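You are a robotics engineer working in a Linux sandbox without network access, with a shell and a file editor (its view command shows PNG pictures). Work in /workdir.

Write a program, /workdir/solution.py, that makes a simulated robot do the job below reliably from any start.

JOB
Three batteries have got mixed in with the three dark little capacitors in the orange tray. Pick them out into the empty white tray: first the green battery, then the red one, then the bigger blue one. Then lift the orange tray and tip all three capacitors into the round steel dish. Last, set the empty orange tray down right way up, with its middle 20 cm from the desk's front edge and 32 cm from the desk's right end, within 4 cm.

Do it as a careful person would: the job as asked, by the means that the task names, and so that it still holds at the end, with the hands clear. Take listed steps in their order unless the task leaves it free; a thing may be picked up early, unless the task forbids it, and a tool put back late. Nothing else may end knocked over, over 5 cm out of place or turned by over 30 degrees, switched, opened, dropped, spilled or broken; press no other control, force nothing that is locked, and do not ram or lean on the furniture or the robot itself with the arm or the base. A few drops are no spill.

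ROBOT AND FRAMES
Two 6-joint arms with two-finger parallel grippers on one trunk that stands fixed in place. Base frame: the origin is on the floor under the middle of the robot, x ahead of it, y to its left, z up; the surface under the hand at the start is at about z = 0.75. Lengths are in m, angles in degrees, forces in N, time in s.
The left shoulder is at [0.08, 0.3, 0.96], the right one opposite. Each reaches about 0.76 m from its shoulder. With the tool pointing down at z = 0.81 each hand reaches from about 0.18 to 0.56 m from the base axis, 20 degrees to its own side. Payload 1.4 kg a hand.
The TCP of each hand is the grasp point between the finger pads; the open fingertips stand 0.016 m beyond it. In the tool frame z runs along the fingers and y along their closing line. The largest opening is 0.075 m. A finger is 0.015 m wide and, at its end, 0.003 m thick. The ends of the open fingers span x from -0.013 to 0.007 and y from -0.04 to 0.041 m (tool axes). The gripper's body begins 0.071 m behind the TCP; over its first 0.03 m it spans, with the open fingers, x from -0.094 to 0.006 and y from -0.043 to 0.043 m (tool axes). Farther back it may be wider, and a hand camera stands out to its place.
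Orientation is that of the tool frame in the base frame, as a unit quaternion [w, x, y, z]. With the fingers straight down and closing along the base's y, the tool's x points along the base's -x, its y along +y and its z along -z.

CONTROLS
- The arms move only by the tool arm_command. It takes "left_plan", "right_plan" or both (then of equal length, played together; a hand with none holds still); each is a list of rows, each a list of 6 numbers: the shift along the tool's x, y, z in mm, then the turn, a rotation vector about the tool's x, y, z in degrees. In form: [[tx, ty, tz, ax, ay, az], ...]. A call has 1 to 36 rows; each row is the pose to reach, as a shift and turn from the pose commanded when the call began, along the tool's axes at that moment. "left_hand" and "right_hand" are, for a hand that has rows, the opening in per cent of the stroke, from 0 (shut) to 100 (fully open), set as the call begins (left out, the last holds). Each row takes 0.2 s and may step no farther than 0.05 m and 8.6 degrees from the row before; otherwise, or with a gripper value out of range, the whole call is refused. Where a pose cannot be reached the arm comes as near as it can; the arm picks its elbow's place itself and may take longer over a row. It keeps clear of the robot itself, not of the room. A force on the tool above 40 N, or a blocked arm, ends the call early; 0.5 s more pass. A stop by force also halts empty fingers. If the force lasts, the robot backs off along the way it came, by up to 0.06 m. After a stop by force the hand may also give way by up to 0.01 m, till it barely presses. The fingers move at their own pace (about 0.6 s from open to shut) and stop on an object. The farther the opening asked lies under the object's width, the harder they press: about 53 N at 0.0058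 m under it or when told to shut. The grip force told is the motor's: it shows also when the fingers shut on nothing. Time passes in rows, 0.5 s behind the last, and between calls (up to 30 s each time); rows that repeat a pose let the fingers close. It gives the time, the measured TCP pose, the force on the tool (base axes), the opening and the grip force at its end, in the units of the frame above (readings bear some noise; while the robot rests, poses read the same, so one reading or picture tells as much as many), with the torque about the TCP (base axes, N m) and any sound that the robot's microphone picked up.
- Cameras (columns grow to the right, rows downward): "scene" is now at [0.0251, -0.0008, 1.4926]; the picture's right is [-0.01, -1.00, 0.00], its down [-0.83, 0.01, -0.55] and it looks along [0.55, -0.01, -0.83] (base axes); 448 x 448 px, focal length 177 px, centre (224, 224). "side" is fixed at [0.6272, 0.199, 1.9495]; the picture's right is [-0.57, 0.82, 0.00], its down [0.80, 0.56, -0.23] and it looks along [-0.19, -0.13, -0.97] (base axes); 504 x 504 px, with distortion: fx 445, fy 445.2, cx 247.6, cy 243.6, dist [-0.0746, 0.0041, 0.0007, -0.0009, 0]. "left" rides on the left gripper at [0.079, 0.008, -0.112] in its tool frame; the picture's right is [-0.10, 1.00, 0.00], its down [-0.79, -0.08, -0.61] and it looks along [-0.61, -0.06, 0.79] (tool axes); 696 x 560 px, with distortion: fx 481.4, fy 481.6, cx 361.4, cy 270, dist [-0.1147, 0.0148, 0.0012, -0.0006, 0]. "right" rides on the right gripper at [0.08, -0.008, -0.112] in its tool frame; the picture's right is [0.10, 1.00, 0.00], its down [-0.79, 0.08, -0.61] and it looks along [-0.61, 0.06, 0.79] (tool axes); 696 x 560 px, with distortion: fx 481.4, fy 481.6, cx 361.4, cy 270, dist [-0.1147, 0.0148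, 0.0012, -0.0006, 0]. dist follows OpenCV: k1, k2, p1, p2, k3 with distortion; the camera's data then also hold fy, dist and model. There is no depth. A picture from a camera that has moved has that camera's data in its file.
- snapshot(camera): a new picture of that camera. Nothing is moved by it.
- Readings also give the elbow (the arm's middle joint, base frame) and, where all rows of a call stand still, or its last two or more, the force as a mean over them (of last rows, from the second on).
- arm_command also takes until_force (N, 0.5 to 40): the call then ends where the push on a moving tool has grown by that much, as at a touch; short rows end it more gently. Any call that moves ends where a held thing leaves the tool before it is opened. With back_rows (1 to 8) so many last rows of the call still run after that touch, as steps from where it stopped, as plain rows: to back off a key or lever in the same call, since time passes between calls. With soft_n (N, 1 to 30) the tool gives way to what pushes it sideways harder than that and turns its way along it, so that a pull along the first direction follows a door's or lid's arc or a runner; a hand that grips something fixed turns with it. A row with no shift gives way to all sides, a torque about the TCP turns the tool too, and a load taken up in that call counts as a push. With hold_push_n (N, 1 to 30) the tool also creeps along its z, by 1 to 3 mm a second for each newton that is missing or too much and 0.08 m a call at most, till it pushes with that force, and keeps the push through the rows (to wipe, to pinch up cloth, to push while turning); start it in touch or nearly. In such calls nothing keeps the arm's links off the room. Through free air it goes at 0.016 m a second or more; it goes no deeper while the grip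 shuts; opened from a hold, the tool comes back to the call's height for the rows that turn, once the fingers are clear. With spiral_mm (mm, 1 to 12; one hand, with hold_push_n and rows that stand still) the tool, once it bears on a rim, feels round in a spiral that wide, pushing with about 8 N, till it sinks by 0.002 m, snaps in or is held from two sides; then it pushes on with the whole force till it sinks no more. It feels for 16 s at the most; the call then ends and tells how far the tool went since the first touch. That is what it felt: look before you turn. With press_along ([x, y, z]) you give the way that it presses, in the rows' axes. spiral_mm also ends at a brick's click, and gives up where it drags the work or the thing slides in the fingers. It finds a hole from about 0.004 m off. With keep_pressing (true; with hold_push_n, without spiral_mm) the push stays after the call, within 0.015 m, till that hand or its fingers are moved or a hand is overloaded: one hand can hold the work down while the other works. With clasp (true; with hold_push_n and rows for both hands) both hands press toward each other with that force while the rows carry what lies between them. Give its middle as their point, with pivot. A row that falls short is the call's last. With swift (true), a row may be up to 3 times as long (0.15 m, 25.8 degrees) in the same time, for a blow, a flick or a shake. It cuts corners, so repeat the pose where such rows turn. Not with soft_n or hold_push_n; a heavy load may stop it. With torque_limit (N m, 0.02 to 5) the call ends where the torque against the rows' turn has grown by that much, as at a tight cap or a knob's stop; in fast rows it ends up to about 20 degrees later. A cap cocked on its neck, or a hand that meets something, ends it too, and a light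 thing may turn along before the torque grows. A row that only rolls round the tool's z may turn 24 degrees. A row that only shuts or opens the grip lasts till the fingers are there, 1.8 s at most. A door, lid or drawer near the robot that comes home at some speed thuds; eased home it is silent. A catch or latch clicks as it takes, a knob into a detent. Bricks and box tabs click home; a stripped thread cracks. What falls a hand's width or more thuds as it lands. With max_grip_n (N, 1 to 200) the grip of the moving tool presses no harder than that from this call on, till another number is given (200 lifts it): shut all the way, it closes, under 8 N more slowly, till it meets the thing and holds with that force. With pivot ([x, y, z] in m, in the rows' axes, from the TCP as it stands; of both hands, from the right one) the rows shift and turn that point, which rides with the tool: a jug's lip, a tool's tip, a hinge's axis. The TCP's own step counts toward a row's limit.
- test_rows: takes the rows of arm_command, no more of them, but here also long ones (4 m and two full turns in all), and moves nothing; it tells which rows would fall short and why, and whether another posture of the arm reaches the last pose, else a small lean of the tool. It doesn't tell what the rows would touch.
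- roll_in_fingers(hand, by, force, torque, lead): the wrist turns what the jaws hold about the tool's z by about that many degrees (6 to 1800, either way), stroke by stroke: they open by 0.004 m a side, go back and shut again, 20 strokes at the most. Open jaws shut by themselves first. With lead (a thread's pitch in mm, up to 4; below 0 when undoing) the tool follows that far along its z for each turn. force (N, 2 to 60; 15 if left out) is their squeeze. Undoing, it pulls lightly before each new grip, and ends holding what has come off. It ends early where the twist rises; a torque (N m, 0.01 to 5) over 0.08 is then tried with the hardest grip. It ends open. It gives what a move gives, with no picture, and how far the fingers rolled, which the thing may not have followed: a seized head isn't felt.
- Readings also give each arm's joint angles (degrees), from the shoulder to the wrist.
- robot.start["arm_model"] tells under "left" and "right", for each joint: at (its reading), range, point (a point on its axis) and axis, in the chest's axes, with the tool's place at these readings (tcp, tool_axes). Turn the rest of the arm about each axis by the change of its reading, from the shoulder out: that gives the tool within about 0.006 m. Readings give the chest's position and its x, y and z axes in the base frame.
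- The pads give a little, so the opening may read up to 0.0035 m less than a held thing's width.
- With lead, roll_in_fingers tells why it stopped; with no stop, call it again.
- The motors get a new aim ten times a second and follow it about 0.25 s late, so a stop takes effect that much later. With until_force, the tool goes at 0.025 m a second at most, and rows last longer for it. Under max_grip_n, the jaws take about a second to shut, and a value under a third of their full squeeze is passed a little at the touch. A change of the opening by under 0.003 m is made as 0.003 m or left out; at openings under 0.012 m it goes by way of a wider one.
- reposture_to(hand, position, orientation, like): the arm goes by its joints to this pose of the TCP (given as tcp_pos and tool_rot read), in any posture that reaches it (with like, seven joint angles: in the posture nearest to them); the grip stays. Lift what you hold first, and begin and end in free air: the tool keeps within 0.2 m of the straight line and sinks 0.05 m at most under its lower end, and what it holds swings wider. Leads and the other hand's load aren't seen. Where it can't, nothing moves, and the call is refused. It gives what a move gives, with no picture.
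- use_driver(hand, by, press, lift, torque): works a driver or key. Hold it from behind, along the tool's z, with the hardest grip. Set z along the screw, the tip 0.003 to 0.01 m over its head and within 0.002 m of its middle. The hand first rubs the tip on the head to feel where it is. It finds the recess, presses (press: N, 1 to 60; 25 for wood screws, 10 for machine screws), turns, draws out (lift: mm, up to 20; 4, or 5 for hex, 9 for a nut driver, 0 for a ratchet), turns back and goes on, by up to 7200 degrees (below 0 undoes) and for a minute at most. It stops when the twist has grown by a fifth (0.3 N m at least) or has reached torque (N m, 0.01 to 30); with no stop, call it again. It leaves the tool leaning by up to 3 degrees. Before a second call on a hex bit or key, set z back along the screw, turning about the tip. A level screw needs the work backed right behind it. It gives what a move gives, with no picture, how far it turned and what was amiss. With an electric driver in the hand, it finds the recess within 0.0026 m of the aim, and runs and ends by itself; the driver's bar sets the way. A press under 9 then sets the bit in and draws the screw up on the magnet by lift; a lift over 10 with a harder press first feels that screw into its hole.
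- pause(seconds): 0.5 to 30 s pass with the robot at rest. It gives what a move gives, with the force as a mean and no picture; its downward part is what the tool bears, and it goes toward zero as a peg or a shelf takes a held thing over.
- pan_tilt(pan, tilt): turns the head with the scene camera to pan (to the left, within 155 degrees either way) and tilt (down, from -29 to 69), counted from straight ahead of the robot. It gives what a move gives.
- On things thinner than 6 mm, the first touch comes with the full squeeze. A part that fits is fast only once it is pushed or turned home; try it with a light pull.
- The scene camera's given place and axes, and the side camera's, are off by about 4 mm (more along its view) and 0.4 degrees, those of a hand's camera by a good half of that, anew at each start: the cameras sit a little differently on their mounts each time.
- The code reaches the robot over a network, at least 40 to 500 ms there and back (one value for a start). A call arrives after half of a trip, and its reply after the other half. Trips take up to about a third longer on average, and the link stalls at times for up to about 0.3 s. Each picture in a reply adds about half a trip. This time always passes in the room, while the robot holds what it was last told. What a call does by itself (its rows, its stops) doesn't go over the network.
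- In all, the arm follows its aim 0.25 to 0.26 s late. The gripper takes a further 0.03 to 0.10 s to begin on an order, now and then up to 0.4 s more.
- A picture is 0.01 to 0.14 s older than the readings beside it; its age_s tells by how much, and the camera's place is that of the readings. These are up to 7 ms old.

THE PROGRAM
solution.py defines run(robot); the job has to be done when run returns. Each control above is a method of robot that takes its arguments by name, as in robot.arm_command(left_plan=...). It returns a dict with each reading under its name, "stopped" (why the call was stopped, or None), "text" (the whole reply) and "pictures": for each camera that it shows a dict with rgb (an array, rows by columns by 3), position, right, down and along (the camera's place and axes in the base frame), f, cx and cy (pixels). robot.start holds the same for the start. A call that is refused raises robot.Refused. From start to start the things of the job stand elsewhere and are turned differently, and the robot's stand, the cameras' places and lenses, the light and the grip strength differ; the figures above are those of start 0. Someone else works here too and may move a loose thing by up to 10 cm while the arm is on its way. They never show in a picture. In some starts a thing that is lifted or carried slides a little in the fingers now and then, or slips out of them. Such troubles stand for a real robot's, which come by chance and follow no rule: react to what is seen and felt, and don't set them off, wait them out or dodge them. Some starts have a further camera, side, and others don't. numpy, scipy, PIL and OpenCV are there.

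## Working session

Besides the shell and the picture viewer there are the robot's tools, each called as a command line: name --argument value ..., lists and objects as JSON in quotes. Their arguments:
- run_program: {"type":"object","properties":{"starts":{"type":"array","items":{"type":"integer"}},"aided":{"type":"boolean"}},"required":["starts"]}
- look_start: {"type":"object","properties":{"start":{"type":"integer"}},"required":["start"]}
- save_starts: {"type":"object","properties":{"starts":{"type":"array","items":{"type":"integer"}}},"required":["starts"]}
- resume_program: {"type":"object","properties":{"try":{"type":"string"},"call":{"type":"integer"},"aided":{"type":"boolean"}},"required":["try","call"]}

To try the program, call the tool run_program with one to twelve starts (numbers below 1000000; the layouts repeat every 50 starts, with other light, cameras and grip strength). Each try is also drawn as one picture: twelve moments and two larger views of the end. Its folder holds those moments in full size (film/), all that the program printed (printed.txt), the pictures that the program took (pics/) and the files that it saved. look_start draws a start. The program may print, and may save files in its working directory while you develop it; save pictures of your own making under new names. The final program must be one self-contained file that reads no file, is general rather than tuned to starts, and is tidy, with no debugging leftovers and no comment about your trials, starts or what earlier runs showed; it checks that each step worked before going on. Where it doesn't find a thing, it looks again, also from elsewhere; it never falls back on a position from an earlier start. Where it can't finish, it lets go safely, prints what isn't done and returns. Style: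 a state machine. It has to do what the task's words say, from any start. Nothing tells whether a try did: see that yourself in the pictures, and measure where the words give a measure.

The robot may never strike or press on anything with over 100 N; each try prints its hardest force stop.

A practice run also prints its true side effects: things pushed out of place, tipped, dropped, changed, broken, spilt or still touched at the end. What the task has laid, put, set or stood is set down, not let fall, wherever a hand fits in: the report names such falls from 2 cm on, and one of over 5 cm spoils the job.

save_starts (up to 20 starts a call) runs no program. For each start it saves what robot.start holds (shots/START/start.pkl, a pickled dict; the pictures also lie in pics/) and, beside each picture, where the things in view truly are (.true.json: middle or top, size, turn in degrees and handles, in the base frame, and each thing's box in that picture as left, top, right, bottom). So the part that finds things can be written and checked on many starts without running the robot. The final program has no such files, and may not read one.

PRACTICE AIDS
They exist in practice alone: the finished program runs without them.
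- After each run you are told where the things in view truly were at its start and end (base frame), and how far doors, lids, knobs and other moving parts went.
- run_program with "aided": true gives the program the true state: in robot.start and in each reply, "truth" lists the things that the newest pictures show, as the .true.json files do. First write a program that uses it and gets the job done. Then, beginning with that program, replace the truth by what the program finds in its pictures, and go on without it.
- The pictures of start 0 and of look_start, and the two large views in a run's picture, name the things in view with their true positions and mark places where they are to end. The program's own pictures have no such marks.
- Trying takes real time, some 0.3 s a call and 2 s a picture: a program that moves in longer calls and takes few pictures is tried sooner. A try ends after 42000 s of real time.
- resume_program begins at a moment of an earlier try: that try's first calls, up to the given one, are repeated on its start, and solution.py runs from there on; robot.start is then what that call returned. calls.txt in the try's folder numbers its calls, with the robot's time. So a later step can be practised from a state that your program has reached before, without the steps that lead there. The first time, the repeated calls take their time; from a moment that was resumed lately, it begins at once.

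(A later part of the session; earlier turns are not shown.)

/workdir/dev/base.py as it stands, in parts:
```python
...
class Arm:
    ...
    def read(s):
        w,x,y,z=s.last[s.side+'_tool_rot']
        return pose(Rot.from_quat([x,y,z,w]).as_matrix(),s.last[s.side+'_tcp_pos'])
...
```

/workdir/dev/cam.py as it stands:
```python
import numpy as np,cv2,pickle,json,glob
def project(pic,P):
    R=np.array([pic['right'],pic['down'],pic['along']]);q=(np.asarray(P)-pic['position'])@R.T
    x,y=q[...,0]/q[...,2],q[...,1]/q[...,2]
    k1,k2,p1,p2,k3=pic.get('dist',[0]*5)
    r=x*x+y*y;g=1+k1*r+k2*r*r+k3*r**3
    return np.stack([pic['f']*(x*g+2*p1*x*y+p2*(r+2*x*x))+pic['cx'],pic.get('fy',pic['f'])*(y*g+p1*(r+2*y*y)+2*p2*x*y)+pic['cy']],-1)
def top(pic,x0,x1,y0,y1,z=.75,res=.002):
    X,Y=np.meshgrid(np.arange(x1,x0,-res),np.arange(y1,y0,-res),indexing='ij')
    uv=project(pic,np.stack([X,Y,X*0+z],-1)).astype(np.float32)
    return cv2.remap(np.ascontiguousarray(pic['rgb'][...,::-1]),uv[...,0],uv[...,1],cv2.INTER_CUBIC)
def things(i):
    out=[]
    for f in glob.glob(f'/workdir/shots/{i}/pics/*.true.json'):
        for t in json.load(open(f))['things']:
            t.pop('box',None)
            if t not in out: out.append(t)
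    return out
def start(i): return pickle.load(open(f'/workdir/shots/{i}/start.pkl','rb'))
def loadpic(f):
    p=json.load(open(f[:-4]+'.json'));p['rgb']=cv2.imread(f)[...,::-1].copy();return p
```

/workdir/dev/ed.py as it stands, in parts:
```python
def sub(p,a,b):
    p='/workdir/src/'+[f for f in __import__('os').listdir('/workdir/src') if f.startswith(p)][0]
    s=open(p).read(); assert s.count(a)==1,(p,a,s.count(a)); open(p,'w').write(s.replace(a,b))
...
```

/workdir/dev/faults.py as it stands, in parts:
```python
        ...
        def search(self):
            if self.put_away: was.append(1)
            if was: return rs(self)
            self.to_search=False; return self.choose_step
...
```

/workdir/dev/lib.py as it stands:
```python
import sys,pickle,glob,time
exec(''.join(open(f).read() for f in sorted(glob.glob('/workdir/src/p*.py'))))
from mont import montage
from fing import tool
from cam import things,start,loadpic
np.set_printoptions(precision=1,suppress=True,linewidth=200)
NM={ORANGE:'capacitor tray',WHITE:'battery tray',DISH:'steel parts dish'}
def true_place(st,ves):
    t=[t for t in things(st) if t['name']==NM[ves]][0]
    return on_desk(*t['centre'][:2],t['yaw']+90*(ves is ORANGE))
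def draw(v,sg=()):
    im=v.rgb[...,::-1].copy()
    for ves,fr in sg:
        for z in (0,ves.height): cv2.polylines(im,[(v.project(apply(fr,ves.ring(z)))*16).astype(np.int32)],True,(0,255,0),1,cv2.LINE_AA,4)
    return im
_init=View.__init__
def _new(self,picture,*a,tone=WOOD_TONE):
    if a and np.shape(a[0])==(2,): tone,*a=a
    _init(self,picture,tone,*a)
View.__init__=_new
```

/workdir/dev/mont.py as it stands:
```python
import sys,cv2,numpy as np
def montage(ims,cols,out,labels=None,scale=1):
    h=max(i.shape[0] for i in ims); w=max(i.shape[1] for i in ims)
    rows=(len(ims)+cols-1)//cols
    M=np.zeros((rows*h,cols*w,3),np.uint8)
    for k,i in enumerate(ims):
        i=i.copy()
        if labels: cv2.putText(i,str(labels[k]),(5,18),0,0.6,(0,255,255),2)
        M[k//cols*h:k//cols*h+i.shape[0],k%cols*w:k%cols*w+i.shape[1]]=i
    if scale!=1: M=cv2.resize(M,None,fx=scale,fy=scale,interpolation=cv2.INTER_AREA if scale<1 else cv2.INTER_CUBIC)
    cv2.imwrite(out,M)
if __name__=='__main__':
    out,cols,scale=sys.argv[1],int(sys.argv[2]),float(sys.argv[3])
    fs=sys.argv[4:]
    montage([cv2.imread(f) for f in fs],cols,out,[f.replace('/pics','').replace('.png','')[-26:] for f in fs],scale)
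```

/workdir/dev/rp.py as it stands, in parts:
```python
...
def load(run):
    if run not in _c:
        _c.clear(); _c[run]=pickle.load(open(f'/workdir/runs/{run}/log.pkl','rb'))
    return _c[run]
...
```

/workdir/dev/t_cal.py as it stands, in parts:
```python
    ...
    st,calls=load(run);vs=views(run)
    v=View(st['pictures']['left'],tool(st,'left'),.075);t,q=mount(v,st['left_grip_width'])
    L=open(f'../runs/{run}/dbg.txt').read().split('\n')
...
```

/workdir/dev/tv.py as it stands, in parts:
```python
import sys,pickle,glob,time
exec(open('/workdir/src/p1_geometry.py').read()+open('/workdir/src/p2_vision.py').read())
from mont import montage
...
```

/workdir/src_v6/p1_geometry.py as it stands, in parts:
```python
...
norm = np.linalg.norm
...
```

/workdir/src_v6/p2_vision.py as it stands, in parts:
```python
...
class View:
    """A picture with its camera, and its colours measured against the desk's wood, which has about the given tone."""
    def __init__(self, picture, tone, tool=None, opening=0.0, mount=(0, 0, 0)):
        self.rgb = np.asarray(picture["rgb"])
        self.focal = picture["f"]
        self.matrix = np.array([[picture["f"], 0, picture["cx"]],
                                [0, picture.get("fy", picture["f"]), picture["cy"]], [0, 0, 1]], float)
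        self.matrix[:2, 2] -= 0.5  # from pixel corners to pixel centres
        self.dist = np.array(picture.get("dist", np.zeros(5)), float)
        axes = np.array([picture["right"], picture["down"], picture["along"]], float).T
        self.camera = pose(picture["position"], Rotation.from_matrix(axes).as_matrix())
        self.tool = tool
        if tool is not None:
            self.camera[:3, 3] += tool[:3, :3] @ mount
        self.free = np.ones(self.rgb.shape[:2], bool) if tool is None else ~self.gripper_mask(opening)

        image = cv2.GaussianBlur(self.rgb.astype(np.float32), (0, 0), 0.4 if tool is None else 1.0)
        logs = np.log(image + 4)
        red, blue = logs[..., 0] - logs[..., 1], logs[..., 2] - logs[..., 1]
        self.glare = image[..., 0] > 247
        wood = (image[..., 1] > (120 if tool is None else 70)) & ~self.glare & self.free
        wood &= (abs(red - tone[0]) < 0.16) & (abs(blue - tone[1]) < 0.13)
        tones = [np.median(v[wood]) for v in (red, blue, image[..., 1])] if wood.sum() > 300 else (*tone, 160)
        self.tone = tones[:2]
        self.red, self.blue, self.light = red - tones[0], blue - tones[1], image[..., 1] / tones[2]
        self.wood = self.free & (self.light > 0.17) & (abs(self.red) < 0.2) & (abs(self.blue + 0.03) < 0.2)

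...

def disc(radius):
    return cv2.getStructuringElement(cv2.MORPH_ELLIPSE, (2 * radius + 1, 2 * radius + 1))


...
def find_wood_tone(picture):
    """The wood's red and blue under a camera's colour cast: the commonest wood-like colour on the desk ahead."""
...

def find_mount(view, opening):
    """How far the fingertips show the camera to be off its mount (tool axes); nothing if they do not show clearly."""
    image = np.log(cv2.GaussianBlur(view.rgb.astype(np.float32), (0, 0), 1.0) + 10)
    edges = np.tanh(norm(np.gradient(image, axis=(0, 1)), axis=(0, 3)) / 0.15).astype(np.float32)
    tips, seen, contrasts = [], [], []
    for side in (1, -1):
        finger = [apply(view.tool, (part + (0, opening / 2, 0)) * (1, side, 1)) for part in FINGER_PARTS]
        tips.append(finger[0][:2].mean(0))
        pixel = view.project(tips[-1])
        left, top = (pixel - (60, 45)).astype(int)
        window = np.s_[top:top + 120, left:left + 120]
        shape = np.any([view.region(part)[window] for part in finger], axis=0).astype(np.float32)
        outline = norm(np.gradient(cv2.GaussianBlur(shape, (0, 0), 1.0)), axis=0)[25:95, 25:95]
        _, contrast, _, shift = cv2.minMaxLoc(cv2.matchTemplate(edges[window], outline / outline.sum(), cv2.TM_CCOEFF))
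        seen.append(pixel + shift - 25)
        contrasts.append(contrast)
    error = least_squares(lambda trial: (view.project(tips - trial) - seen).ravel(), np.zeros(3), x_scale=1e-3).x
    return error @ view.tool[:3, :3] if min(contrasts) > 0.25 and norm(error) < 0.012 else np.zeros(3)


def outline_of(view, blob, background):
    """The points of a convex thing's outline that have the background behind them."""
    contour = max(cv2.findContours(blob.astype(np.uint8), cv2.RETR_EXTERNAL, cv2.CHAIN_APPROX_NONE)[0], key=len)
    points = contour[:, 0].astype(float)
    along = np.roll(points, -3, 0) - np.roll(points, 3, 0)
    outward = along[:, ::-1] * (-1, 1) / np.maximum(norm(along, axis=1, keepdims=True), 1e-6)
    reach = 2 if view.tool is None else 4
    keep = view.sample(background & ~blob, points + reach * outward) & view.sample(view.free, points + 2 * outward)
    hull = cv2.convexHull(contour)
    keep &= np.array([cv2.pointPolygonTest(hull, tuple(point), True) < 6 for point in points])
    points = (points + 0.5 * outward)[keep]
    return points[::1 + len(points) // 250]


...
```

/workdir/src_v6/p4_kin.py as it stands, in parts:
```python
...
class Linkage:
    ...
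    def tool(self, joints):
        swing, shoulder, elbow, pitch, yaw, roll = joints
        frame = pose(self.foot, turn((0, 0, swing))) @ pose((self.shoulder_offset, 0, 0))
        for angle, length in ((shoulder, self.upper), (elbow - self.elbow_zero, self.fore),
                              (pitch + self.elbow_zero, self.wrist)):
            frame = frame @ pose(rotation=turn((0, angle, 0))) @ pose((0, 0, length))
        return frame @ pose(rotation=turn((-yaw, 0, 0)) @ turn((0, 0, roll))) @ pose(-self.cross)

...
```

```bash
cd /workdir && cat src/p7*
```

```text
# ---------------------------------------------------------------- the job

class Job:
    """The state machine. Each state does one step, checks it and returns the next state, or raises Trouble."""
    HEAD_POSES = ((-20, 60), (20, 60), (0, 48), (0, 57))
    MOST_POURS, MOST_SEARCHES = 4, 14

    def __init__(self, robot):
        self.robot = robot
        self.left, self.right = Arm(robot, "left"), Arm(robot, "right")
        self.arm = self.left
        self.tone = find_wood_tone(robot.start["pictures"]["scene"])
        self.room = None
        self.specks = []                   # small things that the head camera saw on the desk
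        self.lying = {}                    # where each part was last seen
        self.contents = np.empty((0, 3))   # points on what was last seen in the orange tray
        self.lips = pouring_lips([])       # where that can be tipped out
        self.waiting = set(BATTERIES)      # the parts that are not known to be in their tray
        self.part = None                   # the one of them whose turn it is
        self.load = None                   # what the hand holds,
        self.hold = None                   # the tool's pose in the frame of that,
        self.taken_at = None               # and the tool's pose when it was taken
        self.pours = self.searches = 0
        self.carried = 0                   # the area that the tray's contents covered when it was last lifted,
        self.tipped = self.dropped = 0     # how much of it has been tipped out, and the most that it has fallen with
        self.just_poured = self.emptied = self.leftovers = self.put_away = False
        self.to_search = False             # whether the tray may have spilt or uncovered something on the desk
        self.may_lean = False              # whether the orange tray may rest on something, as after a fall

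    # ------------------------------------------------------------ looking

    def head_view(self):
        return View(self.robot.snapshot(camera="scene")["pictures"]["scene"], self.tone)

    def sight(self, view, vessel):
        """Notes where a hand's picture shows a vessel. Tells whether it shows that surely."""
        arm, places = self.arm, self.room.places
        sighting = find_vessel(view, vessel, places[vessel], arm.errors)
        if vessel is ORANGE and self.may_lean:
            sighting = find_leaning_tray(view, places[ORANGE], arm.errors) or sighting
        dbg_sight(self, vessel, sighting)  #D
        if sighting is None:
            return False
        half_turn = abs(wrap(yaw_of(sighting.level) - yaw_of(places[vessel]))) > 90
        places[vessel] = sighting.level @ pose(rotation=turn((0, 0, 180 * half_turn)))
        if sighting.doubt > 0.005:
            return False
        if sighting.score > 0.85:
            arm.errors = sighting.errors
        if vessel is ORANGE and self.load is None:
            self.contents = tray_contents(view, sighting)
        return True

    def inspect(self, vessel, yaw=None, lean=15):
        """Looks at a vessel with the hand's camera, again from elsewhere till it is seen well."""
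        for distance, slope in ((1.0, lean), (1.5, lean), (1.0, lean), (1.3, 15 - lean)):
            view = self.arm.look_at(self.room, self.room.places[vessel][:3, 3], yaw, slope, distance,
                                    None if self.load else Arm.STROKE)
            if self.sight(view, vessel):
                return view
        self.may_lean |= vessel is ORANGE
        raise Trouble(f"the {vessel.name} is not found")

    def note_parts(self, view):
        """Notes where a hand's picture shows parts, and which of them are in their tray. Gives those it shows."""
        seen = []
        for part in {*BATTERIES, self.part} - {self.load}:
            frame = find_part(view, part, self.arm.drift, self.room, astray=part is self.part)
            if frame is not None:
                seen.append(part)
                self.lying[part] = frame
                at_home = self.room.holder_of(frame[:3, 3]) is part.home
                self.waiting = self.waiting - {part} if at_home else self.waiting | {part}
        dbg_parts(self, seen)  #D
        return seen

    def views_of(self, places, **options):
        """Hand pictures of those places of the desk that the hand can get near."""
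        for place in places:
            try:
                yield self.arm.look_at(self.room, place, **options)
            except Trouble as trouble:
                print("A place on the desk is passed over:", trouble)

    def views_for_battery(self):
        """Pictures of all the places where the battery may lie, the likeliest first."""
        yield self.inspect(ORANGE)
        if self.part in self.lying and self.room.holder_of(self.lying[self.part][:3, 3]) is None:
            yield from self.views_of([self.lying[self.part][:3, 3]])
        yield from self.views_of(self.specks)
        yield self.inspect(WHITE)
        for yaw in (-70, 50):
            yield from self.views_of([frame[:3, 3] for frame in self.room.places.values()],
                                     yaw=yaw, lean=-10, distance=1.4)

    def views_from_either_side(self, places):
        for place in places:
            self.use(self.arm_near(place))
            yield from self.views_of([place])

    def views_for_capacitor(self):
        """Pictures of where one was last seen, of the desk round the dish, and of the specks that are on it now."""
        if CAPACITOR in self.lying:
            yield from self.views_from_either_side([self.lying.pop(CAPACITOR)[:3, 3]])
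        if self.just_poured:
            for view in self.views_of([self.room.places[DISH][:3, 3]], lean=-20, distance=1.3):
                self.sight(view, DISH)
                yield view
            self.just_poured = False
        self.survey()
        yield from self.views_from_either_side(self.specks)

    def obstacles(self):
        """Points that the fingers and the part whose turn it is have to keep off."""
        contents = self.contents
        if self.load is None:
            along, across, _ = abs(apply(inv(self.lying[self.part]), contents)).T
            contents = contents[(along > self.part.length / 2 + 0.01) | (across > self.part.diameter / 2 + 0.004)]
        others = [apply(frame, part.outline) for part, frame in self.lying.items() if part is not self.part]
        return np.vstack([self.room.walls(), contents, *others])

    # ------------------------------------------------------------ moving

    def arm_near(self, place):
        return self.left if place[1] > -0.05 else self.right

    def use(self, arm):
        if arm is not self.arm:
            self.arm.park(self.room)
        self.arm = arm

    def hover(self, plan, look, height, **options):
        """Goes over a planned tool pose, looks and plans again until the pose stays as it is. Gives that pose."""
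        target = plan()
        for _ in range(4):
            self.arm.travel(self.room, shifted(target, z=height), **options)
            seen = look(self.arm.look())
            before, target = target, plan()
            if seen and same_pose(before, target, 0.016, 20):
                return target
        raise Trouble("the place for the hand does not stay put")

    def let_go(self, target):
        """Sets the load down with the tool at a pose below it, opens and rises."""
        self.arm.touch_down(target)
        self.load = None
        self.arm.set_fingers(self.arm.opening + RELEASE)
        self.arm.rise(0.05)

    def holds(self, thing):
        return Arm.SHUT < self.arm.opening < 0.005 if thing is ORANGE else thing.fits(self.arm.opening)

    def check_held_tray(self):
        """Measures how the tray sits in the fingers now."""
        hold = find_held_tray(self.arm.look(), self.hold)
        if hold is None:
            raise Trouble("the orange tray is not seen in the hand")
        self.hold = hold

    @property
    def to_pour(self):
        return not (self.emptied or self.may_lean or self.part is CAPACITOR)

    @property
    def purpose(self):
        if self.part is CAPACITOR:
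            spilt = [self.lying[CAPACITOR][:3, 3], *self.specks]
            return Purpose(SHIFTING.grips, partial(plan_fetch, self.arm_near(spilt[0]).linkage, spilt), 0.7)
        if self.to_pour:
            return Purpose(POURING_GRIPS, partial(plan_pour, self.lips), 0.7)
        return PUTTING_AWAY if self.emptied else SHIFTING

    # ------------------------------------------------------------ states

    def survey(self):
        """With the arms out of the way, the head finds the desk, the trays and the dish."""
        dbg("SURVEY")  #D
        for arm in (self.left, self.right):
            arm.park(self.room)
        for head_pose in (None, *self.HEAD_POSES):
            if head_pose:
                self.robot.pan_tilt(pan=head_pose[0], tilt=head_pose[1])
            view = self.head_view()
            if self.room is None and (desk := find_desk(view)) is not None:
                self.room = Room(view, desk)
            if self.room and self.room.update(view):
                break
        if self.room is None or len(self.room.places) < 3:
            self.room = self.room if self.taken_at is not None else None
            raise Trouble("the desk, the trays and the dish are not all found")
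        self.specks = self.room.specks(view)[:6]
        dbg("room", self.room.goal[:2, 3] * 1e3, [p[:2, 3] * 1e3 for p in self.room.places.values()], "specks", np.array(self.specks) * 1e3)  #D
        return self.choose_step

    def choose_step(self):
        self.part = next((part for part in BATTERIES if part in self.waiting), None)
        if self.part:
            return self.locate_battery
        if self.may_lean:
            return self.check_leaning
        if self.to_search and self.searches < self.MOST_SEARCHES:
            return self.search_desk
        return self.check_goal if self.put_away and self.emptied else self.take_tray

    def locate_battery(self):
        dbg("LOCATE", self.part.name)  #D
        self.use(self.left)
        for view in self.views_for_battery():
            if self.part in self.note_parts(view):
                return self.pick_part if self.part in self.waiting else self.choose_step
        raise Trouble(f"the {self.part.name} is not found")

    def pick_part(self):
        arm, room, part = self.arm, self.room, self.part
        dbg("PICK", part.name)  #D

        def pinch():
            return plan_pinch(part, self.lying[part], self.obstacles())

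        def plan():
            return arm.easiest(room, *pinch_choices(arm.linkage, room, part, self.lying[part], pinch()[0])[:2])

        def look(view):
            holder = room.holder_of(self.lying[part][:3, 3])
            for vessel in (holder,) if holder else (ORANGE, WHITE):
                self.sight(view, vessel)
            if part not in self.note_parts(view):
                raise Trouble(f"the {part.name} is no longer there")
            return True

        grip = self.hover(plan, look, 0.03, wanted=0.02, opening=0.04)
        _, opening, spare = pinch()
        opening += abs(self.lying[part][:3, 0] @ grip[:3, 1]) * part.length / 2
        dbg("   pinch", np.array(pinch()[0]) * 1e3, round(opening * 1e3, 1), round(spare * 1e3, 1))  #D
        height = arm.touch_down(grip, np.clip(spare / 2, 0.0008, 0.004), opening)
        if height < 0.005 and room.holder_of(grip[:3, 3]):
            arm.come_free()
        arm.set_fingers(0)
        if not self.holds(part):
            raise Trouble(f"the fingers missed the {part.name}")
        frame = self.lying.pop(part)
        frame = frame @ pose(rotation=turn((0, 0, 180 * (frame[:3, 1] @ grip[:3, 1] < 0))))
        self.load, self.hold, self.taken_at = part, inv(frame) @ grip, grip
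        self.hold[1, 3] = 0.0
        arm.rise(0.048)
        if part in BATTERIES and not shows_in_hand(arm.look(), part, self.hold):
            self.let_go(grip)
            raise Trouble(f"the {part.name} is not seen in the hand")
        return self.place_part

    def place_part(self):
        arm, room, part = self.arm, self.room, self.part
        dbg("PLACE", part.name)  #D

        def plan():
            return arm.easiest(room, *slot_choices(room, part, self.hold, self.obstacles()))

        def look(view):
            seen = self.sight(view, part.home)
            self.note_parts(view if seen else self.inspect(part.home))
            return seen

        self.let_go(self.hover(plan, look, 0.042, wanted=0.022))
        if part is CAPACITOR:
            self.waiting.remove(part)
            self.emptied = False
            self.sight(arm.look(), ORANGE)
        elif part not in self.note_parts(arm.look()):
            self.note_parts(self.inspect(WHITE))
        return self.choose_step

    def choose_grip(self, arms):
        """An arm and its grip for what is to be done with the tray; failing that, for shifting the tray."""
        for purpose in (self.purpose, SHIFTING):
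            best = (0.0, None, None)
            for arm in arms:
                worth, grip = purpose.best_grip(arm.linkage, self.room, self.contents)
                dbg("   grip", arm.side, round(worth, 2), grip is not None and (grip[:3, 3] * 1e3, grip[:3, 2] * 10))  #D
                if worth > best[0]:
                    best = (worth, arm, grip)
                if worth > 0.5:
                    break
            if best[1]:
                return best[1:]
        raise Trouble("no hand can take the orange tray")

    def take_tray(self):
        room = self.room
        dbg("TAKE TRAY")  #D
        self.use(self.choose_grip((self.right, self.left) if self.emptied else (self.left, self.right))[0])
        arm, pouring = self.arm, self.to_pour
        if pouring:
            self.inspect(DISH)
        self.inspect(ORANGE)
        self.lips = pouring_lips(apply(inv(room.places[ORANGE]), self.contents))
        dbg("   span", len(self.contents) and np.percentile(apply(inv(room.places[ORANGE]), self.contents)[:, 1], (0, 2, 98, 100)) * 1e3)  #D
        grip, place, area = self.choose_grip([arm])[1], room.places[ORANGE], area_of(self.contents)

        def look(view):
            seen = self.sight(view, ORANGE)
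            if not seen:
                self.inspect(ORANGE)
            if not same_pose(place, room.places[ORANGE], 0.04 if self.may_lean else 0.015, 10):
                raise Trouble("the orange tray has been moved")
            return seen

        target = self.hover(lambda: room.places[ORANGE] @ grip, look, 0.035, opening=0.026)
        if arm.touch_down(target) > 0.008:
            raise Trouble("the fingers do not get over the wall of the orange tray")
        arm.come_free()
        arm.set_fingers(TRAY_WALL + 0.0005)  # squares the tray up gently, so that its contents are not jolted
        arm.set_fingers(0)
        if not self.holds(ORANGE):
            raise Trouble("the fingers missed the wall of the orange tray")
        self.load, self.hold, self.taken_at = ORANGE, grip, target
        self.put_away = self.may_lean = False
        self.to_search = True
        self.carried = area
        del room.places[ORANGE]
        arm.rise(0.05)
        self.check_held_tray()
        return self.pour if pouring else self.set_tray_down

    def pour(self):
        arm, room = self.arm, self.room
        dbg("POUR")  #D
        view = self.head_view()
        room.note(view, DISH, room.places[DISH])
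        bare = room.desk_in_dish(view)
        if bare > 0.2:
            raise Trouble("the steel dish is not where it was")
        worth, tools = plan_pour(self.lips, arm.linkage, room, self.hold)
        dbg("   pour", round(worth, 2), len(tools))  #D
        if not tools:
            return self.set_tray_down
        arm.travel(room, tools[0], tray_load(self.hold), step=0.015, sweep=4)
        if room.desk_in_dish(self.head_view()) > bare + 0.05:
            arm.travel(room, arm.linkage.raised(self.taken_at, 0.1), tray_load(self.hold), step=0.015, sweep=4)
            return self.pour
        self.pours, self.just_poured = self.pours + 1, True
        dbg_half(self)  #D
        arm.move(*tools[1:], step=0.01, sweep=2)
        arm.move(*[tools[-3], tools[-1]] * 2)
        dbg_pour(self)  #D
        arm.move(*[arm.linkage.raised(tool, 0.015) for tool in tools[::-1]])
        self.emptied, self.tipped = True, self.tipped + self.carried
        dbg("   tipped", self.tipped, self.carried)  #D
        return self.set_tray_down

    def set_tray_down(self):
        """Sets the tray down where it is wanted next if the hand gets there, or else on the way."""
        arm, room, purpose = self.arm, self.room, self.purpose
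        dbg("SET DOWN")  #D
        worth, spot = (-1.0, None) if self.to_pour else purpose.plan(arm.linkage, room, self.hold)
        at_goal = purpose is PUTTING_AWAY and worth > -0.5
        if worth <= -0.5:
            takers = (self.left.linkage, self.right.linkage)
            spot = purpose.stopover(arm.linkage, takers, room.sparing(self.specks), self.hold)
        dbg("   spot", at_goal, spot[:2, 3] * 1e3, round(yaw_of(spot)))  #D
        arm.travel(room, shifted(spot @ self.hold, z=0.035), tray_load(self.hold), step=0.02, sweep=6)
        self.check_held_tray()
        self.let_go(spot @ self.hold)
        room.places[ORANGE], self.put_away = spot, at_goal
        return self.check_tray

    def check_tray(self):
        """Looks down into the tray for capacitors."""
        dbg("CHECK TRAY")  #D
        self.inspect(ORANGE, bearing(self.arm.aim[:3, 1]) - 90, -20)
        dbg("   contents", area_of(self.contents))  #D
        self.leftovers = area_of(self.contents) > 15
        if self.leftovers and self.pours < self.MOST_POURS:
            self.emptied = False
        return self.choose_step

    def check_leaning(self):
        """Sees how the tray stands. If it leans on something, it is first moved to a free spot."""
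        dbg("CHECK FALLEN")  #D
        self.inspect(ORANGE)
        self.may_lean = not is_level(self.room.places[ORANGE])
        return self.take_tray if self.may_lean else self.choose_step

    def search_desk(self):
        """Looks for capacitors that have missed the dish; they go back into the tray, to be tipped again."""
        dbg("SEARCH")  #D
        self.part, self.searches = CAPACITOR, self.searches + 1
        for view in self.views_for_capacitor():
            if CAPACITOR in self.note_parts(view):
                return self.reach_for_capacitor
        self.to_search = False
        return self.choose_step

    def reach_for_capacitor(self):
        """The arm on its side takes the spilt capacitor; if that arm cannot reach the tray, the tray is fetched."""
        frame = self.lying[CAPACITOR]
        arm = self.arm_near(frame[:3, 3])
        tools, _, over_home = pinch_choices(arm.linkage, self.room, CAPACITOR, frame, (0, 0, 0))
        to_pick = ease(arm.linkage, self.room, tools)
        dbg("REACH", arm.side, to_pick.max().round(2), over_home.max().round(2))  #D
        if np.minimum(to_pick, over_home).max() > 0.2:
            self.use(arm)
            return self.pick_part
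        self.to_search = to_pick.max() > 0.2
        return self.take_tray if self.to_search else self.choose_step

    def check_goal(self):
        self.survey()
        miss = (self.room.from_head[ORANGE] - self.room.goal)[:2, 3]
        print("off goal", miss * 1e3)  #D
        self.put_away = norm(miss) < 0.032
        return None if self.put_away else self.choose_step

    def recover(self):
        """Goes on with what is still in the hand, or else clears the hand and looks round afresh."""
        dbg("RECOVER")  #D
        if self.load and self.holds(self.load):
            return self.set_tray_down if self.load is ORANGE else self.place_part
        if self.load is ORANGE:
            self.may_lean, self.dropped = True, max(self.dropped, self.carried)
        self.load = None
        self.arm.set_fingers(self.arm.opening + RELEASE)
        self.arm.rise(0.05)
        return self.survey

    def give_up(self):
        """Puts back what is in the hand and clears the hand away."""
        if self.load and self.holds(self.load):
            load = tray_load(self.hold) if self.load is ORANGE else TIP_BALLS
            self.arm.travel(self.room, shifted(self.taken_at, z=0.035), load)
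            self.let_go(self.taken_at)
        else:
            self.recover()
        self.arm.park(self.room)

    def not_done(self):
        steps = [f"putting the {part.name} in the {part.home.name}" for part in (*BATTERIES, CAPACITOR)
                 if part in self.waiting]
        all_tipped = self.emptied and not self.leftovers and self.tipped >= 0.7 * self.dropped
        steps += ["tipping all the capacitors into the dish"] * (not all_tipped)
        return steps + ["setting the orange tray down at its place"] * (not self.put_away)


MOST_STEPS, MOST_TROUBLES = 120, 12


def run(robot):
    job = Job(robot)
    failures = (Trouble, robot.Refused, ValueError, LookupError, cv2.error)
    state, troubles = job.survey, 0
    for _ in range(MOST_STEPS):
        try:
            state = state()
        except failures as trouble:
            print("Trouble:", trouble)
            dbg("TROUBLE", repr(trouble), "" if isinstance(trouble, Trouble) else __import__("traceback").format_exc())  #D
            state, troubles = job.recover, troubles + 1
        if state is None or troubles == MOST_TROUBLES:
            break
    if state is not None:
        try:
            job.give_up()
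        except failures as trouble:
            print("Trouble while giving up:", trouble)
    print("Not done: " + "; ".join(job.not_done()) if job.not_done() else "The job is done.")
```

View /workdir/dev/m1.png

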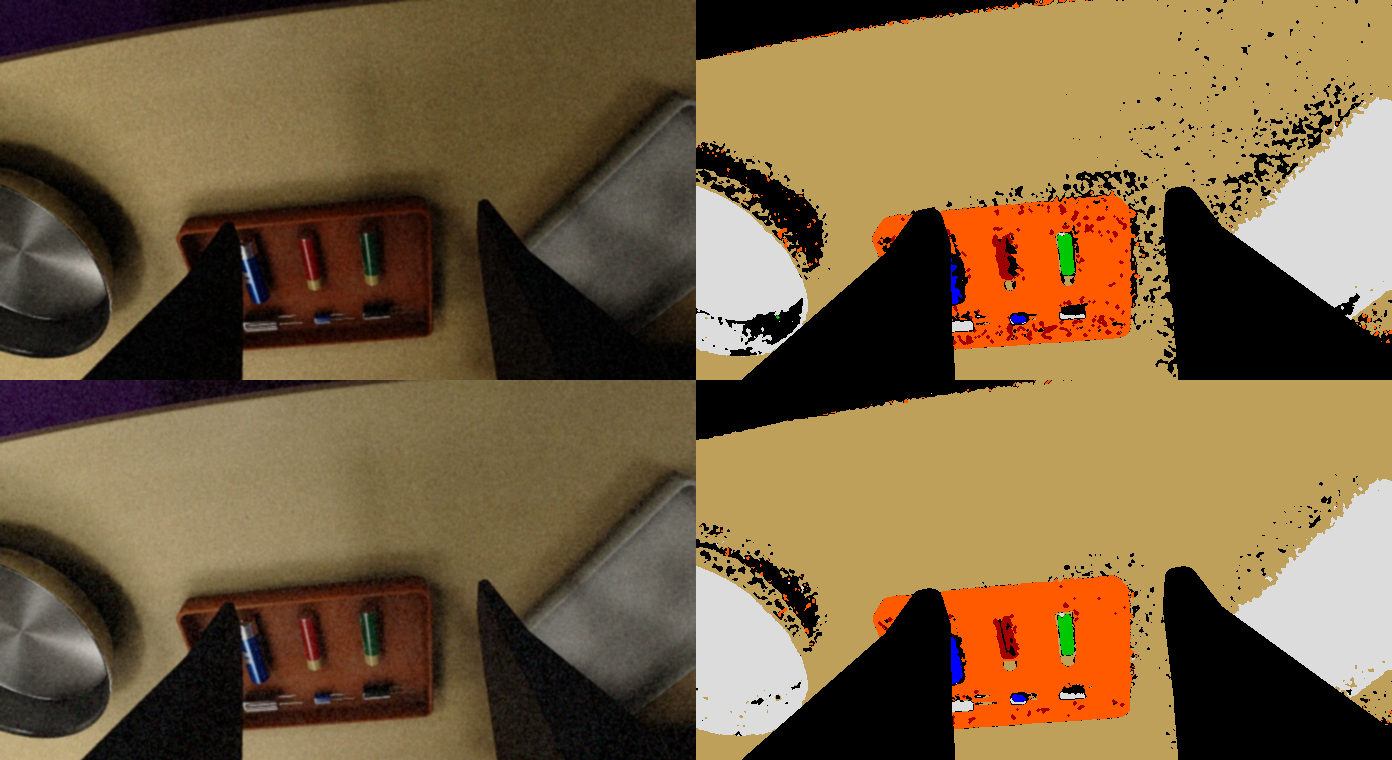

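save_starts --starts '[400,401,402,403,404,405,406,407,408,409,410,411,412,413,414,415,416,417,418,419]'

```text
shots/400: start.pkl, pics/000_scene.true.json, pics/000_right.true.json, pics/000_left.true.json, pics/000_side.true.json
shots/401: start.pkl, pics/000_scene.true.json, pics/000_right.true.json, pics/000_left.true.json, pics/000_side.true.json
shots/402: start.pkl, pics/000_scene.true.json, pics/000_right.true.json, pics/000_left.true.json, pics/000_side.true.json
shots/403: start.pkl, pics/000_scene.true.json, pics/000_right.true.json, pics/000_left.true.json, pics/000_side.true.json
shots/404: start.pkl, pics/000_scene.true.json, pics/000_right.true.json, pics/000_left.true.json, pics/000_side.true.json
shots/405: start.pkl, pics/000_scene.true.json, pics/000_right.true.json, pics/000_left.true.json, pics/000_side.true.json
shots/406: start.pkl, pics/000_scene.true.json, pics/000_right.true.json, pics/000_left.true.json, pics/000_side.true.json
shots/407: start.pkl, pics/000_scene.true.json, pics/000_right.true.json, pics/000_left.true.json, pics/000_side.true.json
shots/408: start.pkl, pics/000_scene.true.json, pics/000_right.true.json, pics/000_left.true.json, pics/000_side.true.json
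shots/409: start.pkl, pics/000_scene.true.json, pics/000_right.true.json, pics/000_left.true.json, pics/000_side.true.json
shots/410: start.pkl, pics/000_scene.true.json, pics/000_right.true.json, pics/000_left.true.json, pics/000_side.true.json
shots/411: start.pkl, pics/000_scene.true.json, pics/000_right.true.json, pics/000_left.true.json, pics/000_side.true.json
shots/412: start.pkl, pics/000_scene.true.json, pics/000_right.true.json, pics/000_left.true.json, pics/000_side.true.json
shots/413: start.pkl, pics/000_scene.true.json, pics/000_right.true.json, pics/000_left.true.json, pics/000_side.true.json
shots/414: start.pkl, pics/000_scene.true.json, pics/000_right.true.json, pics/000_left.true.json, pics/000_side.true.json
shots/415: start.pkl, pics/000_scene.true.json, pics/000_right.true.json, pics/000_left.true.json, pics/000_side.true.json
shots/416: start.pkl, pics/000_scene.true.json, pics/000_right.true.json, pics/000_left.true.json, pics/000_side.true.json
shots/417: start.pkl, pics/000_scene.true.json, pics/000_right.true.json, pics/000_left.true.json, pics/000_side.true.json
shots/418: start.pkl, pics/000_scene.true.json, pics/000_right.true.json, pics/000_left.true.json, pics/000_side.true.json
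shots/419: start.pkl, pics/000_scene.true.json, pics/000_right.true.json, pics/000_left.true.json, pics/000_side.true.json
```

```bash
cd /workdir && cat dev/rp.py && cat dev/py && ls shots | wc -l && ls runs | tail -8 && df -h /workdir | tail -1
```

```text
from lib import *
import builtins,os,re
builtins.dbg=lambda *a:None
_c={}
def load(run):
    if run not in _c:
        _c.clear(); _c[run]=pickle.load(open(f'/workdir/runs/{run}/log.pkl','rb'))
    return _c[run]
def views(run):
    """call number -> View"""
    st,calls=load(run);last=st;out={};mt={}
    for c in ('left','right'):
        try: mt[c]=find_mount(View(st['pictures'][c],tool(st,c),.075),st[c+"_grip_width"])
        except Exception: mt[c]=np.zeros(3)
    for i,(name,kw,r) in enumerate(calls,1):
        if name=='snapshot':
            c=kw['camera'];p=r['pictures'][c]
            out[i]=(lambda p=p,c=c,last=last:View(p) if c in('scene','side') else View(p,tool(last,c),last[c+'_grip_width'],mt[c]))
        elif 'left_tcp_pos' in r: last=r
    return out
def truth_at(run,i):
    return load(run)[1][i-1][2].get('truth')
def runs(*pre): return [r for r in sorted(os.listdir('/workdir/runs')) if r[:3] in pre and os.path.exists(f'/workdir/runs/{r}/log.pkl')]
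#!/bin/bash
cd /workdir/dev; PYTHONPATH=.:$PYTHONPATH python3 "$@"
140
045_start189
045_start190
045_start191
045_start192
045_start193
045_start194
045_start195
046_start186
/dev/vda        252G   17G   65G  21% /
```

```bash
cd /workdir && cat dev/lib.py && ls runs/045_start186 runs/045_start186/pics runs/046_start186 | head -40 && cat > dev/t17.py <<'E'
import glob,cv2,numpy as np,re
rows={}
for f in glob.glob('/workdir/shots/*/pics/000_*.png')+glob.glob('/workdir/runs/*/pics/000_*.png'):
    m=re.search(r'(?:shots/|start)(\d+)/pics/000_(\w+)\.png',f)
    if not m: continue
    k=(m[2],int(m[1]))
    if k in rows: continue
    a=cv2.imread(f)
    if a is None: continue
    g=a[...,1].astype(np.float32)
    noise=np.median(abs(g-cv2.GaussianBlur(g,(0,0),1.5)))
    rows[k]=(np.percentile(a.max(2),99),np.percentile(g,50),np.percentile(g,90),(a.max(2)>247).mean(),noise)
for cam in ('left','right','scene','side'):
    ks=[k for k in rows if k[0]==cam]; v=np.array([rows[k] for k in ks])
    print(cam,len(ks))
    for j,n in enumerate(('p99','p50','p90','sat','noise')):
        o=np.argsort(v[:,j]); print('  ',n,[(ks[i][1],round(float(v[i,j]),2)) for i in list(o[:3])+list(o[-3:])],np.median(v[:,j]).round(2))
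E
dev/py t17.py
```

```text
import sys,pickle,glob,time
exec(''.join(open(f).read() for f in sorted(glob.glob('/workdir/src/p*.py'))))
from mont import montage
from fing import tool
from cam import things,start,loadpic
np.set_printoptions(precision=1,suppress=True,linewidth=200)
NM={ORANGE:'capacitor tray',WHITE:'battery tray',DISH:'steel parts dish'}
def true_place(st,ves):
    t=[t for t in things(st) if t['name']==NM[ves]][0]
    return on_desk(*t['centre'][:2],t['yaw']+90*(ves is ORANGE))
def draw(v,sg=()):
    im=v.rgb[...,::-1].copy()
    for ves,fr in sg:
        for z in (0,ves.height): cv2.polylines(im,[(v.project(apply(fr,ves.ring(z)))*16).astype(np.int32)],True,(0,255,0),1,cv2.LINE_AA,4)
    return im
_init=View.__init__
def _new(self,picture,*a,tone=WOOD_TONE):
    if a and np.shape(a[0])==(2,): tone,*a=a
    _init(self,picture,tone,*a)
View.__init__=_new
runs/045_start186:
film
film.png
pics
printed.txt
solution.py

runs/045_start186/pics:
000_left.json
000_left.png
000_right.json
000_right.png
000_scene.json
000_scene.png
000_side.json
000_side.png

runs/046_start186:
calls.txt
dbg.txt
film
film.png
log.pkl
pics
printed.txt
solution.py
left 247
   p99 [(186, 45.0), (158, 158.0), (32, 197.0), (140, 255.0), (133, 255.0), (151, 255.0)] 246.0
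   p50 [(186, 12.0), (158, 30.0), (252, 36.0), (404, 134.0), (12, 139.0), (410, 140.0)] 104.0
   p90 [(186, 23.0), (158, 102.0), (118, 127.0), (188, 205.0), (173, 210.0), (12, 235.0)] 169.0
   sat [(248, 0.0), (212, 0.0), (225, 0.0), (221, 0.07), (173, 0.07), (12, 0.15)] 0.01
   noise [(158, 0.53), (56, 0.53), (249, 0.54), (41, 1.73), (58, 1.73), (144, 1.76)] 0.92
right 247
   p99 [(417, 159.0), (161, 171.0), (150, 174.0), (236, 255.0), (135, 255.0), (193, 255.0)] 212.0
   p50 [(402, 59.0), (40, 60.0), (403, 61.0), (227, 165.0), (415, 167.0), (193, 174.0)] 133.0
   p90 [(417, 137.0), (419, 151.0), (161, 151.0), (135, 214.0), (236, 219.0), (193, 220.0)] 179.0
   sat [(219, 0.0), (417, 0.0), (56, 0.0), (135, 0.08), (236, 0.16), (193, 0.17)] 0.0
   noise [(20, 0.49), (164, 0.5), (113, 0.5), (11, 1.69), (122, 1.7), (404, 1.72)] 0.86
scene 247
   p99 [(413, 201.0), (21, 205.0), (409, 207.0), (133, 255.0), (107, 255.0), (151, 255.0)] 243.0
   p50 [(161, 54.0), (412, 55.0), (25, 55.0), (206, 101.5), (138, 104.0), (408, 110.0)] 76.0
   p90 [(413, 138.0), (187, 139.0), (23, 145.0), (35, 209.0), (20, 213.0), (19, 227.0)] 175.0
   sat [(39, 0.0), (413, 0.0), (252, 0.0), (146, 0.07), (20, 0.07), (19, 0.09)] 0.01
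   noise [(48, 0.68), (182, 0.68), (237, 0.68), (189, 1.95), (100, 1.99), (7, 1.99)] 1.09
side 247
   p99 [(251, 201.0), (153, 210.0), (122, 211.0), (137, 255.0), (63, 255.0), (151, 255.0)] 247.0
   p50 [(251, 49.0), (216, 53.0), (148, 56.0), (138, 93.0), (163, 100.0), (55, 129.0)] 72.0
   p90 [(251, 156.0), (122, 162.0), (44, 167.0), (116, 251.0), (163, 254.0), (55, 255.0)] 198.0
   sat [(251, 0.0), (415, 0.0), (211, 0.0), (418, 0.14), (116, 0.18), (55, 0.33)] 0.01
   noise [(117, 0.66), (419, 0.68), (0, 0.7), (106, 1.98), (230, 2.01), (32, 2.04)] 1.15
```

```bash
cd /workdir && cat > dev/t18.py <<'E'
import glob,cv2,numpy as np
t=[]
for n,g in ((186,1),(186,5),(158,1),(252,1)):
    f=(glob.glob(f'/workdir/runs/*start{n}/pics/000_left.png')+glob.glob(f'/workdir/shots/{n}/pics/000_left.png'))[0]
    t.append((cv2.imread(f).astype(float)*g).clip(0,255).astype(np.uint8))
cv2.imwrite('m1.png',cv2.resize(np.vstack([np.hstack(t[:2]),np.hstack(t[2:])]),None,fx=.7,fy=.7,interpolation=cv2.INTER_AREA))
E
dev/py t18.py
```

```text
(no output)
```

View /workdir/dev/m1.png

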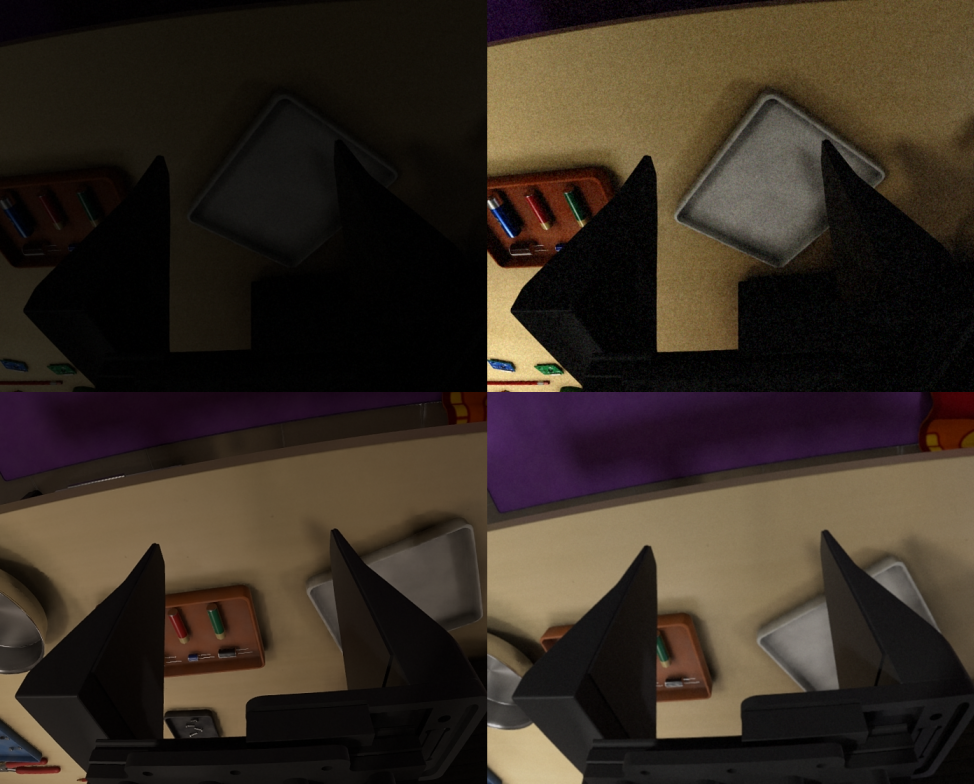

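```bash
cd /workdir && cat dev/ed.py && cat > dev/e1.py <<'E'
from ed import *
sub('p2','''        self.rgb = np.asarray(picture["rgb"])
''','''        self.rgb = brightened(np.asarray(picture["rgb"]))
''')
sub('p2','''def disc(radius):
''','''def brightened(rgb):
    """A dim picture with its tones lifted, and its grain smoothed if it is very dark; any other as it is."""
    top = max(np.percentile(rgb[::3, ::3].max(2), 99), 1.0)
    if top > 170:
        return rgb
    blur, power = (np.interp(top, (40, 140), ends) for ends in ((1.0, 0.1), (0.75, 1.0)))
    lifted = 190 * (cv2.GaussianBlur(rgb.astype(np.float32), (0, 0), blur) / top) ** power
    return np.minimum(lifted, 255).astype(np.uint8)


def disc(radius):
''')
E
dev/py e1.py && cat > dev/t19.py <<'E'
from rp import *
import inspect
st,calls=load('046_start186')
p=st['pictures']['left']; tone=find_wood_tone(p); print(tone*100)
src=open('/workdir/src/p2_vision.py').read(); src=src[src.index('def find_mount'):src.index('def outline_of')]
src=src.replace('return error @ view.tool[:3, :3] if min(contrasts) > 0.25 and norm(error) < 0.012 else np.zeros(3)','return np.r_[1000*error @ view.tool[:3, :3],100*min(contrasts)]')
V={}
for name,(a,b,c) in dict(now=(1.0,10,.15),b15=(1.5,10,.12),o25=(1.0,25,.12),o40=(1.0,40,.09),o40b=(1.3,40,.08)).items():
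    s=src.replace('(0, 0), 1.0) + 10)',f'(0, 0), {a}) + {b})').replace('/ 0.15)',f'/ {c})'); g=dict(globals()); exec(s,g); V[name]=g['find_mount']
v=View(p,tone,tool(st,'left'),st['left_grip_width'])
for n,f in V.items(): print(n,f(v,st['left_grip_width']))
R={n:[] for n in V}
for i in sorted(map(int,os.listdir('/workdir/shots'))):
    s=start(i)
    for c in ('left','right'):
        v=View(s['pictures'][c],find_wood_tone(s['pictures'][c]),tool(s,c),s[c+'_grip_width'])
        for n,f in V.items(): R[n].append(f(v,s[c+'_grip_width']))
b=np.array(R['now'])
for n in V:
    r=np.array(R[n]); ok=(r[:,3]>25)&(b[:,3]>25)
    print(n,'contrast',np.percentile(r[:,3],(0,1,5,50)),'diff',np.percentile(norm((r-b)[ok,:3],axis=1),(50,95,100)),r[ok,:3].mean(0),r[ok,:3].std(0))
E
dev/py t19.py
```

```text
def sub(p,a,b):
    p='/workdir/src/'+[f for f in __import__('os').listdir('/workdir/src') if f.startswith(p)][0]
    s=open(p).read(); assert s.count(a)==1,(p,a,s.count(a)); open(p,'w').write(s.replace(a,b))
def span(p,a,z,b):
    p='/workdir/src/'+[f for f in __import__('os').listdir('/workdir/src') if f.startswith(p)][0]
    s=open(p).read(); assert s.count(a)==1,(p,a,s.count(a)); i=s.index(a); j=s.index(z,i); open(p,'w').write(s[:i]+b+s[j:])
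[ 13. -33.]
now [ 0.4  0.7  1.9 48.2]
b15 [ 0.4  0.7  1.9 48.6]
o25 [ 0.4  0.7  1.9 49.7]
o40 [ 0.3  0.7  1.8 48. ]
o40b [ 0.3  0.7  1.8 48.7]
now contrast [39.1 39.2 43.2 69.1] diff [0. 0. 0.] [0.2 0.2 0.8] [2.2 1.7 2.2]
b15 contrast [37.2 38.4 42.6 69.7] diff [0.  0.7 0.7] [0.2 0.2 0.9] [2.2 1.7 2.2]
o25 contrast [39.1 39.7 43.4 69.4] diff [0.  0.6 0.7] [0.2 0.2 0.8] [2.2 1.7 2.2]
o40 contrast [38.3 38.8 43.2 68.9] diff [0.  0.6 0.7] [0.2 0.2 0.7] [2.2 1.7 2.2]
o40b contrast [37.5 38.2 42.6 69.5] diff [0.  0.6 0.8] [0.2 0.2 0.7] [2.2 1.7 2.2]
```

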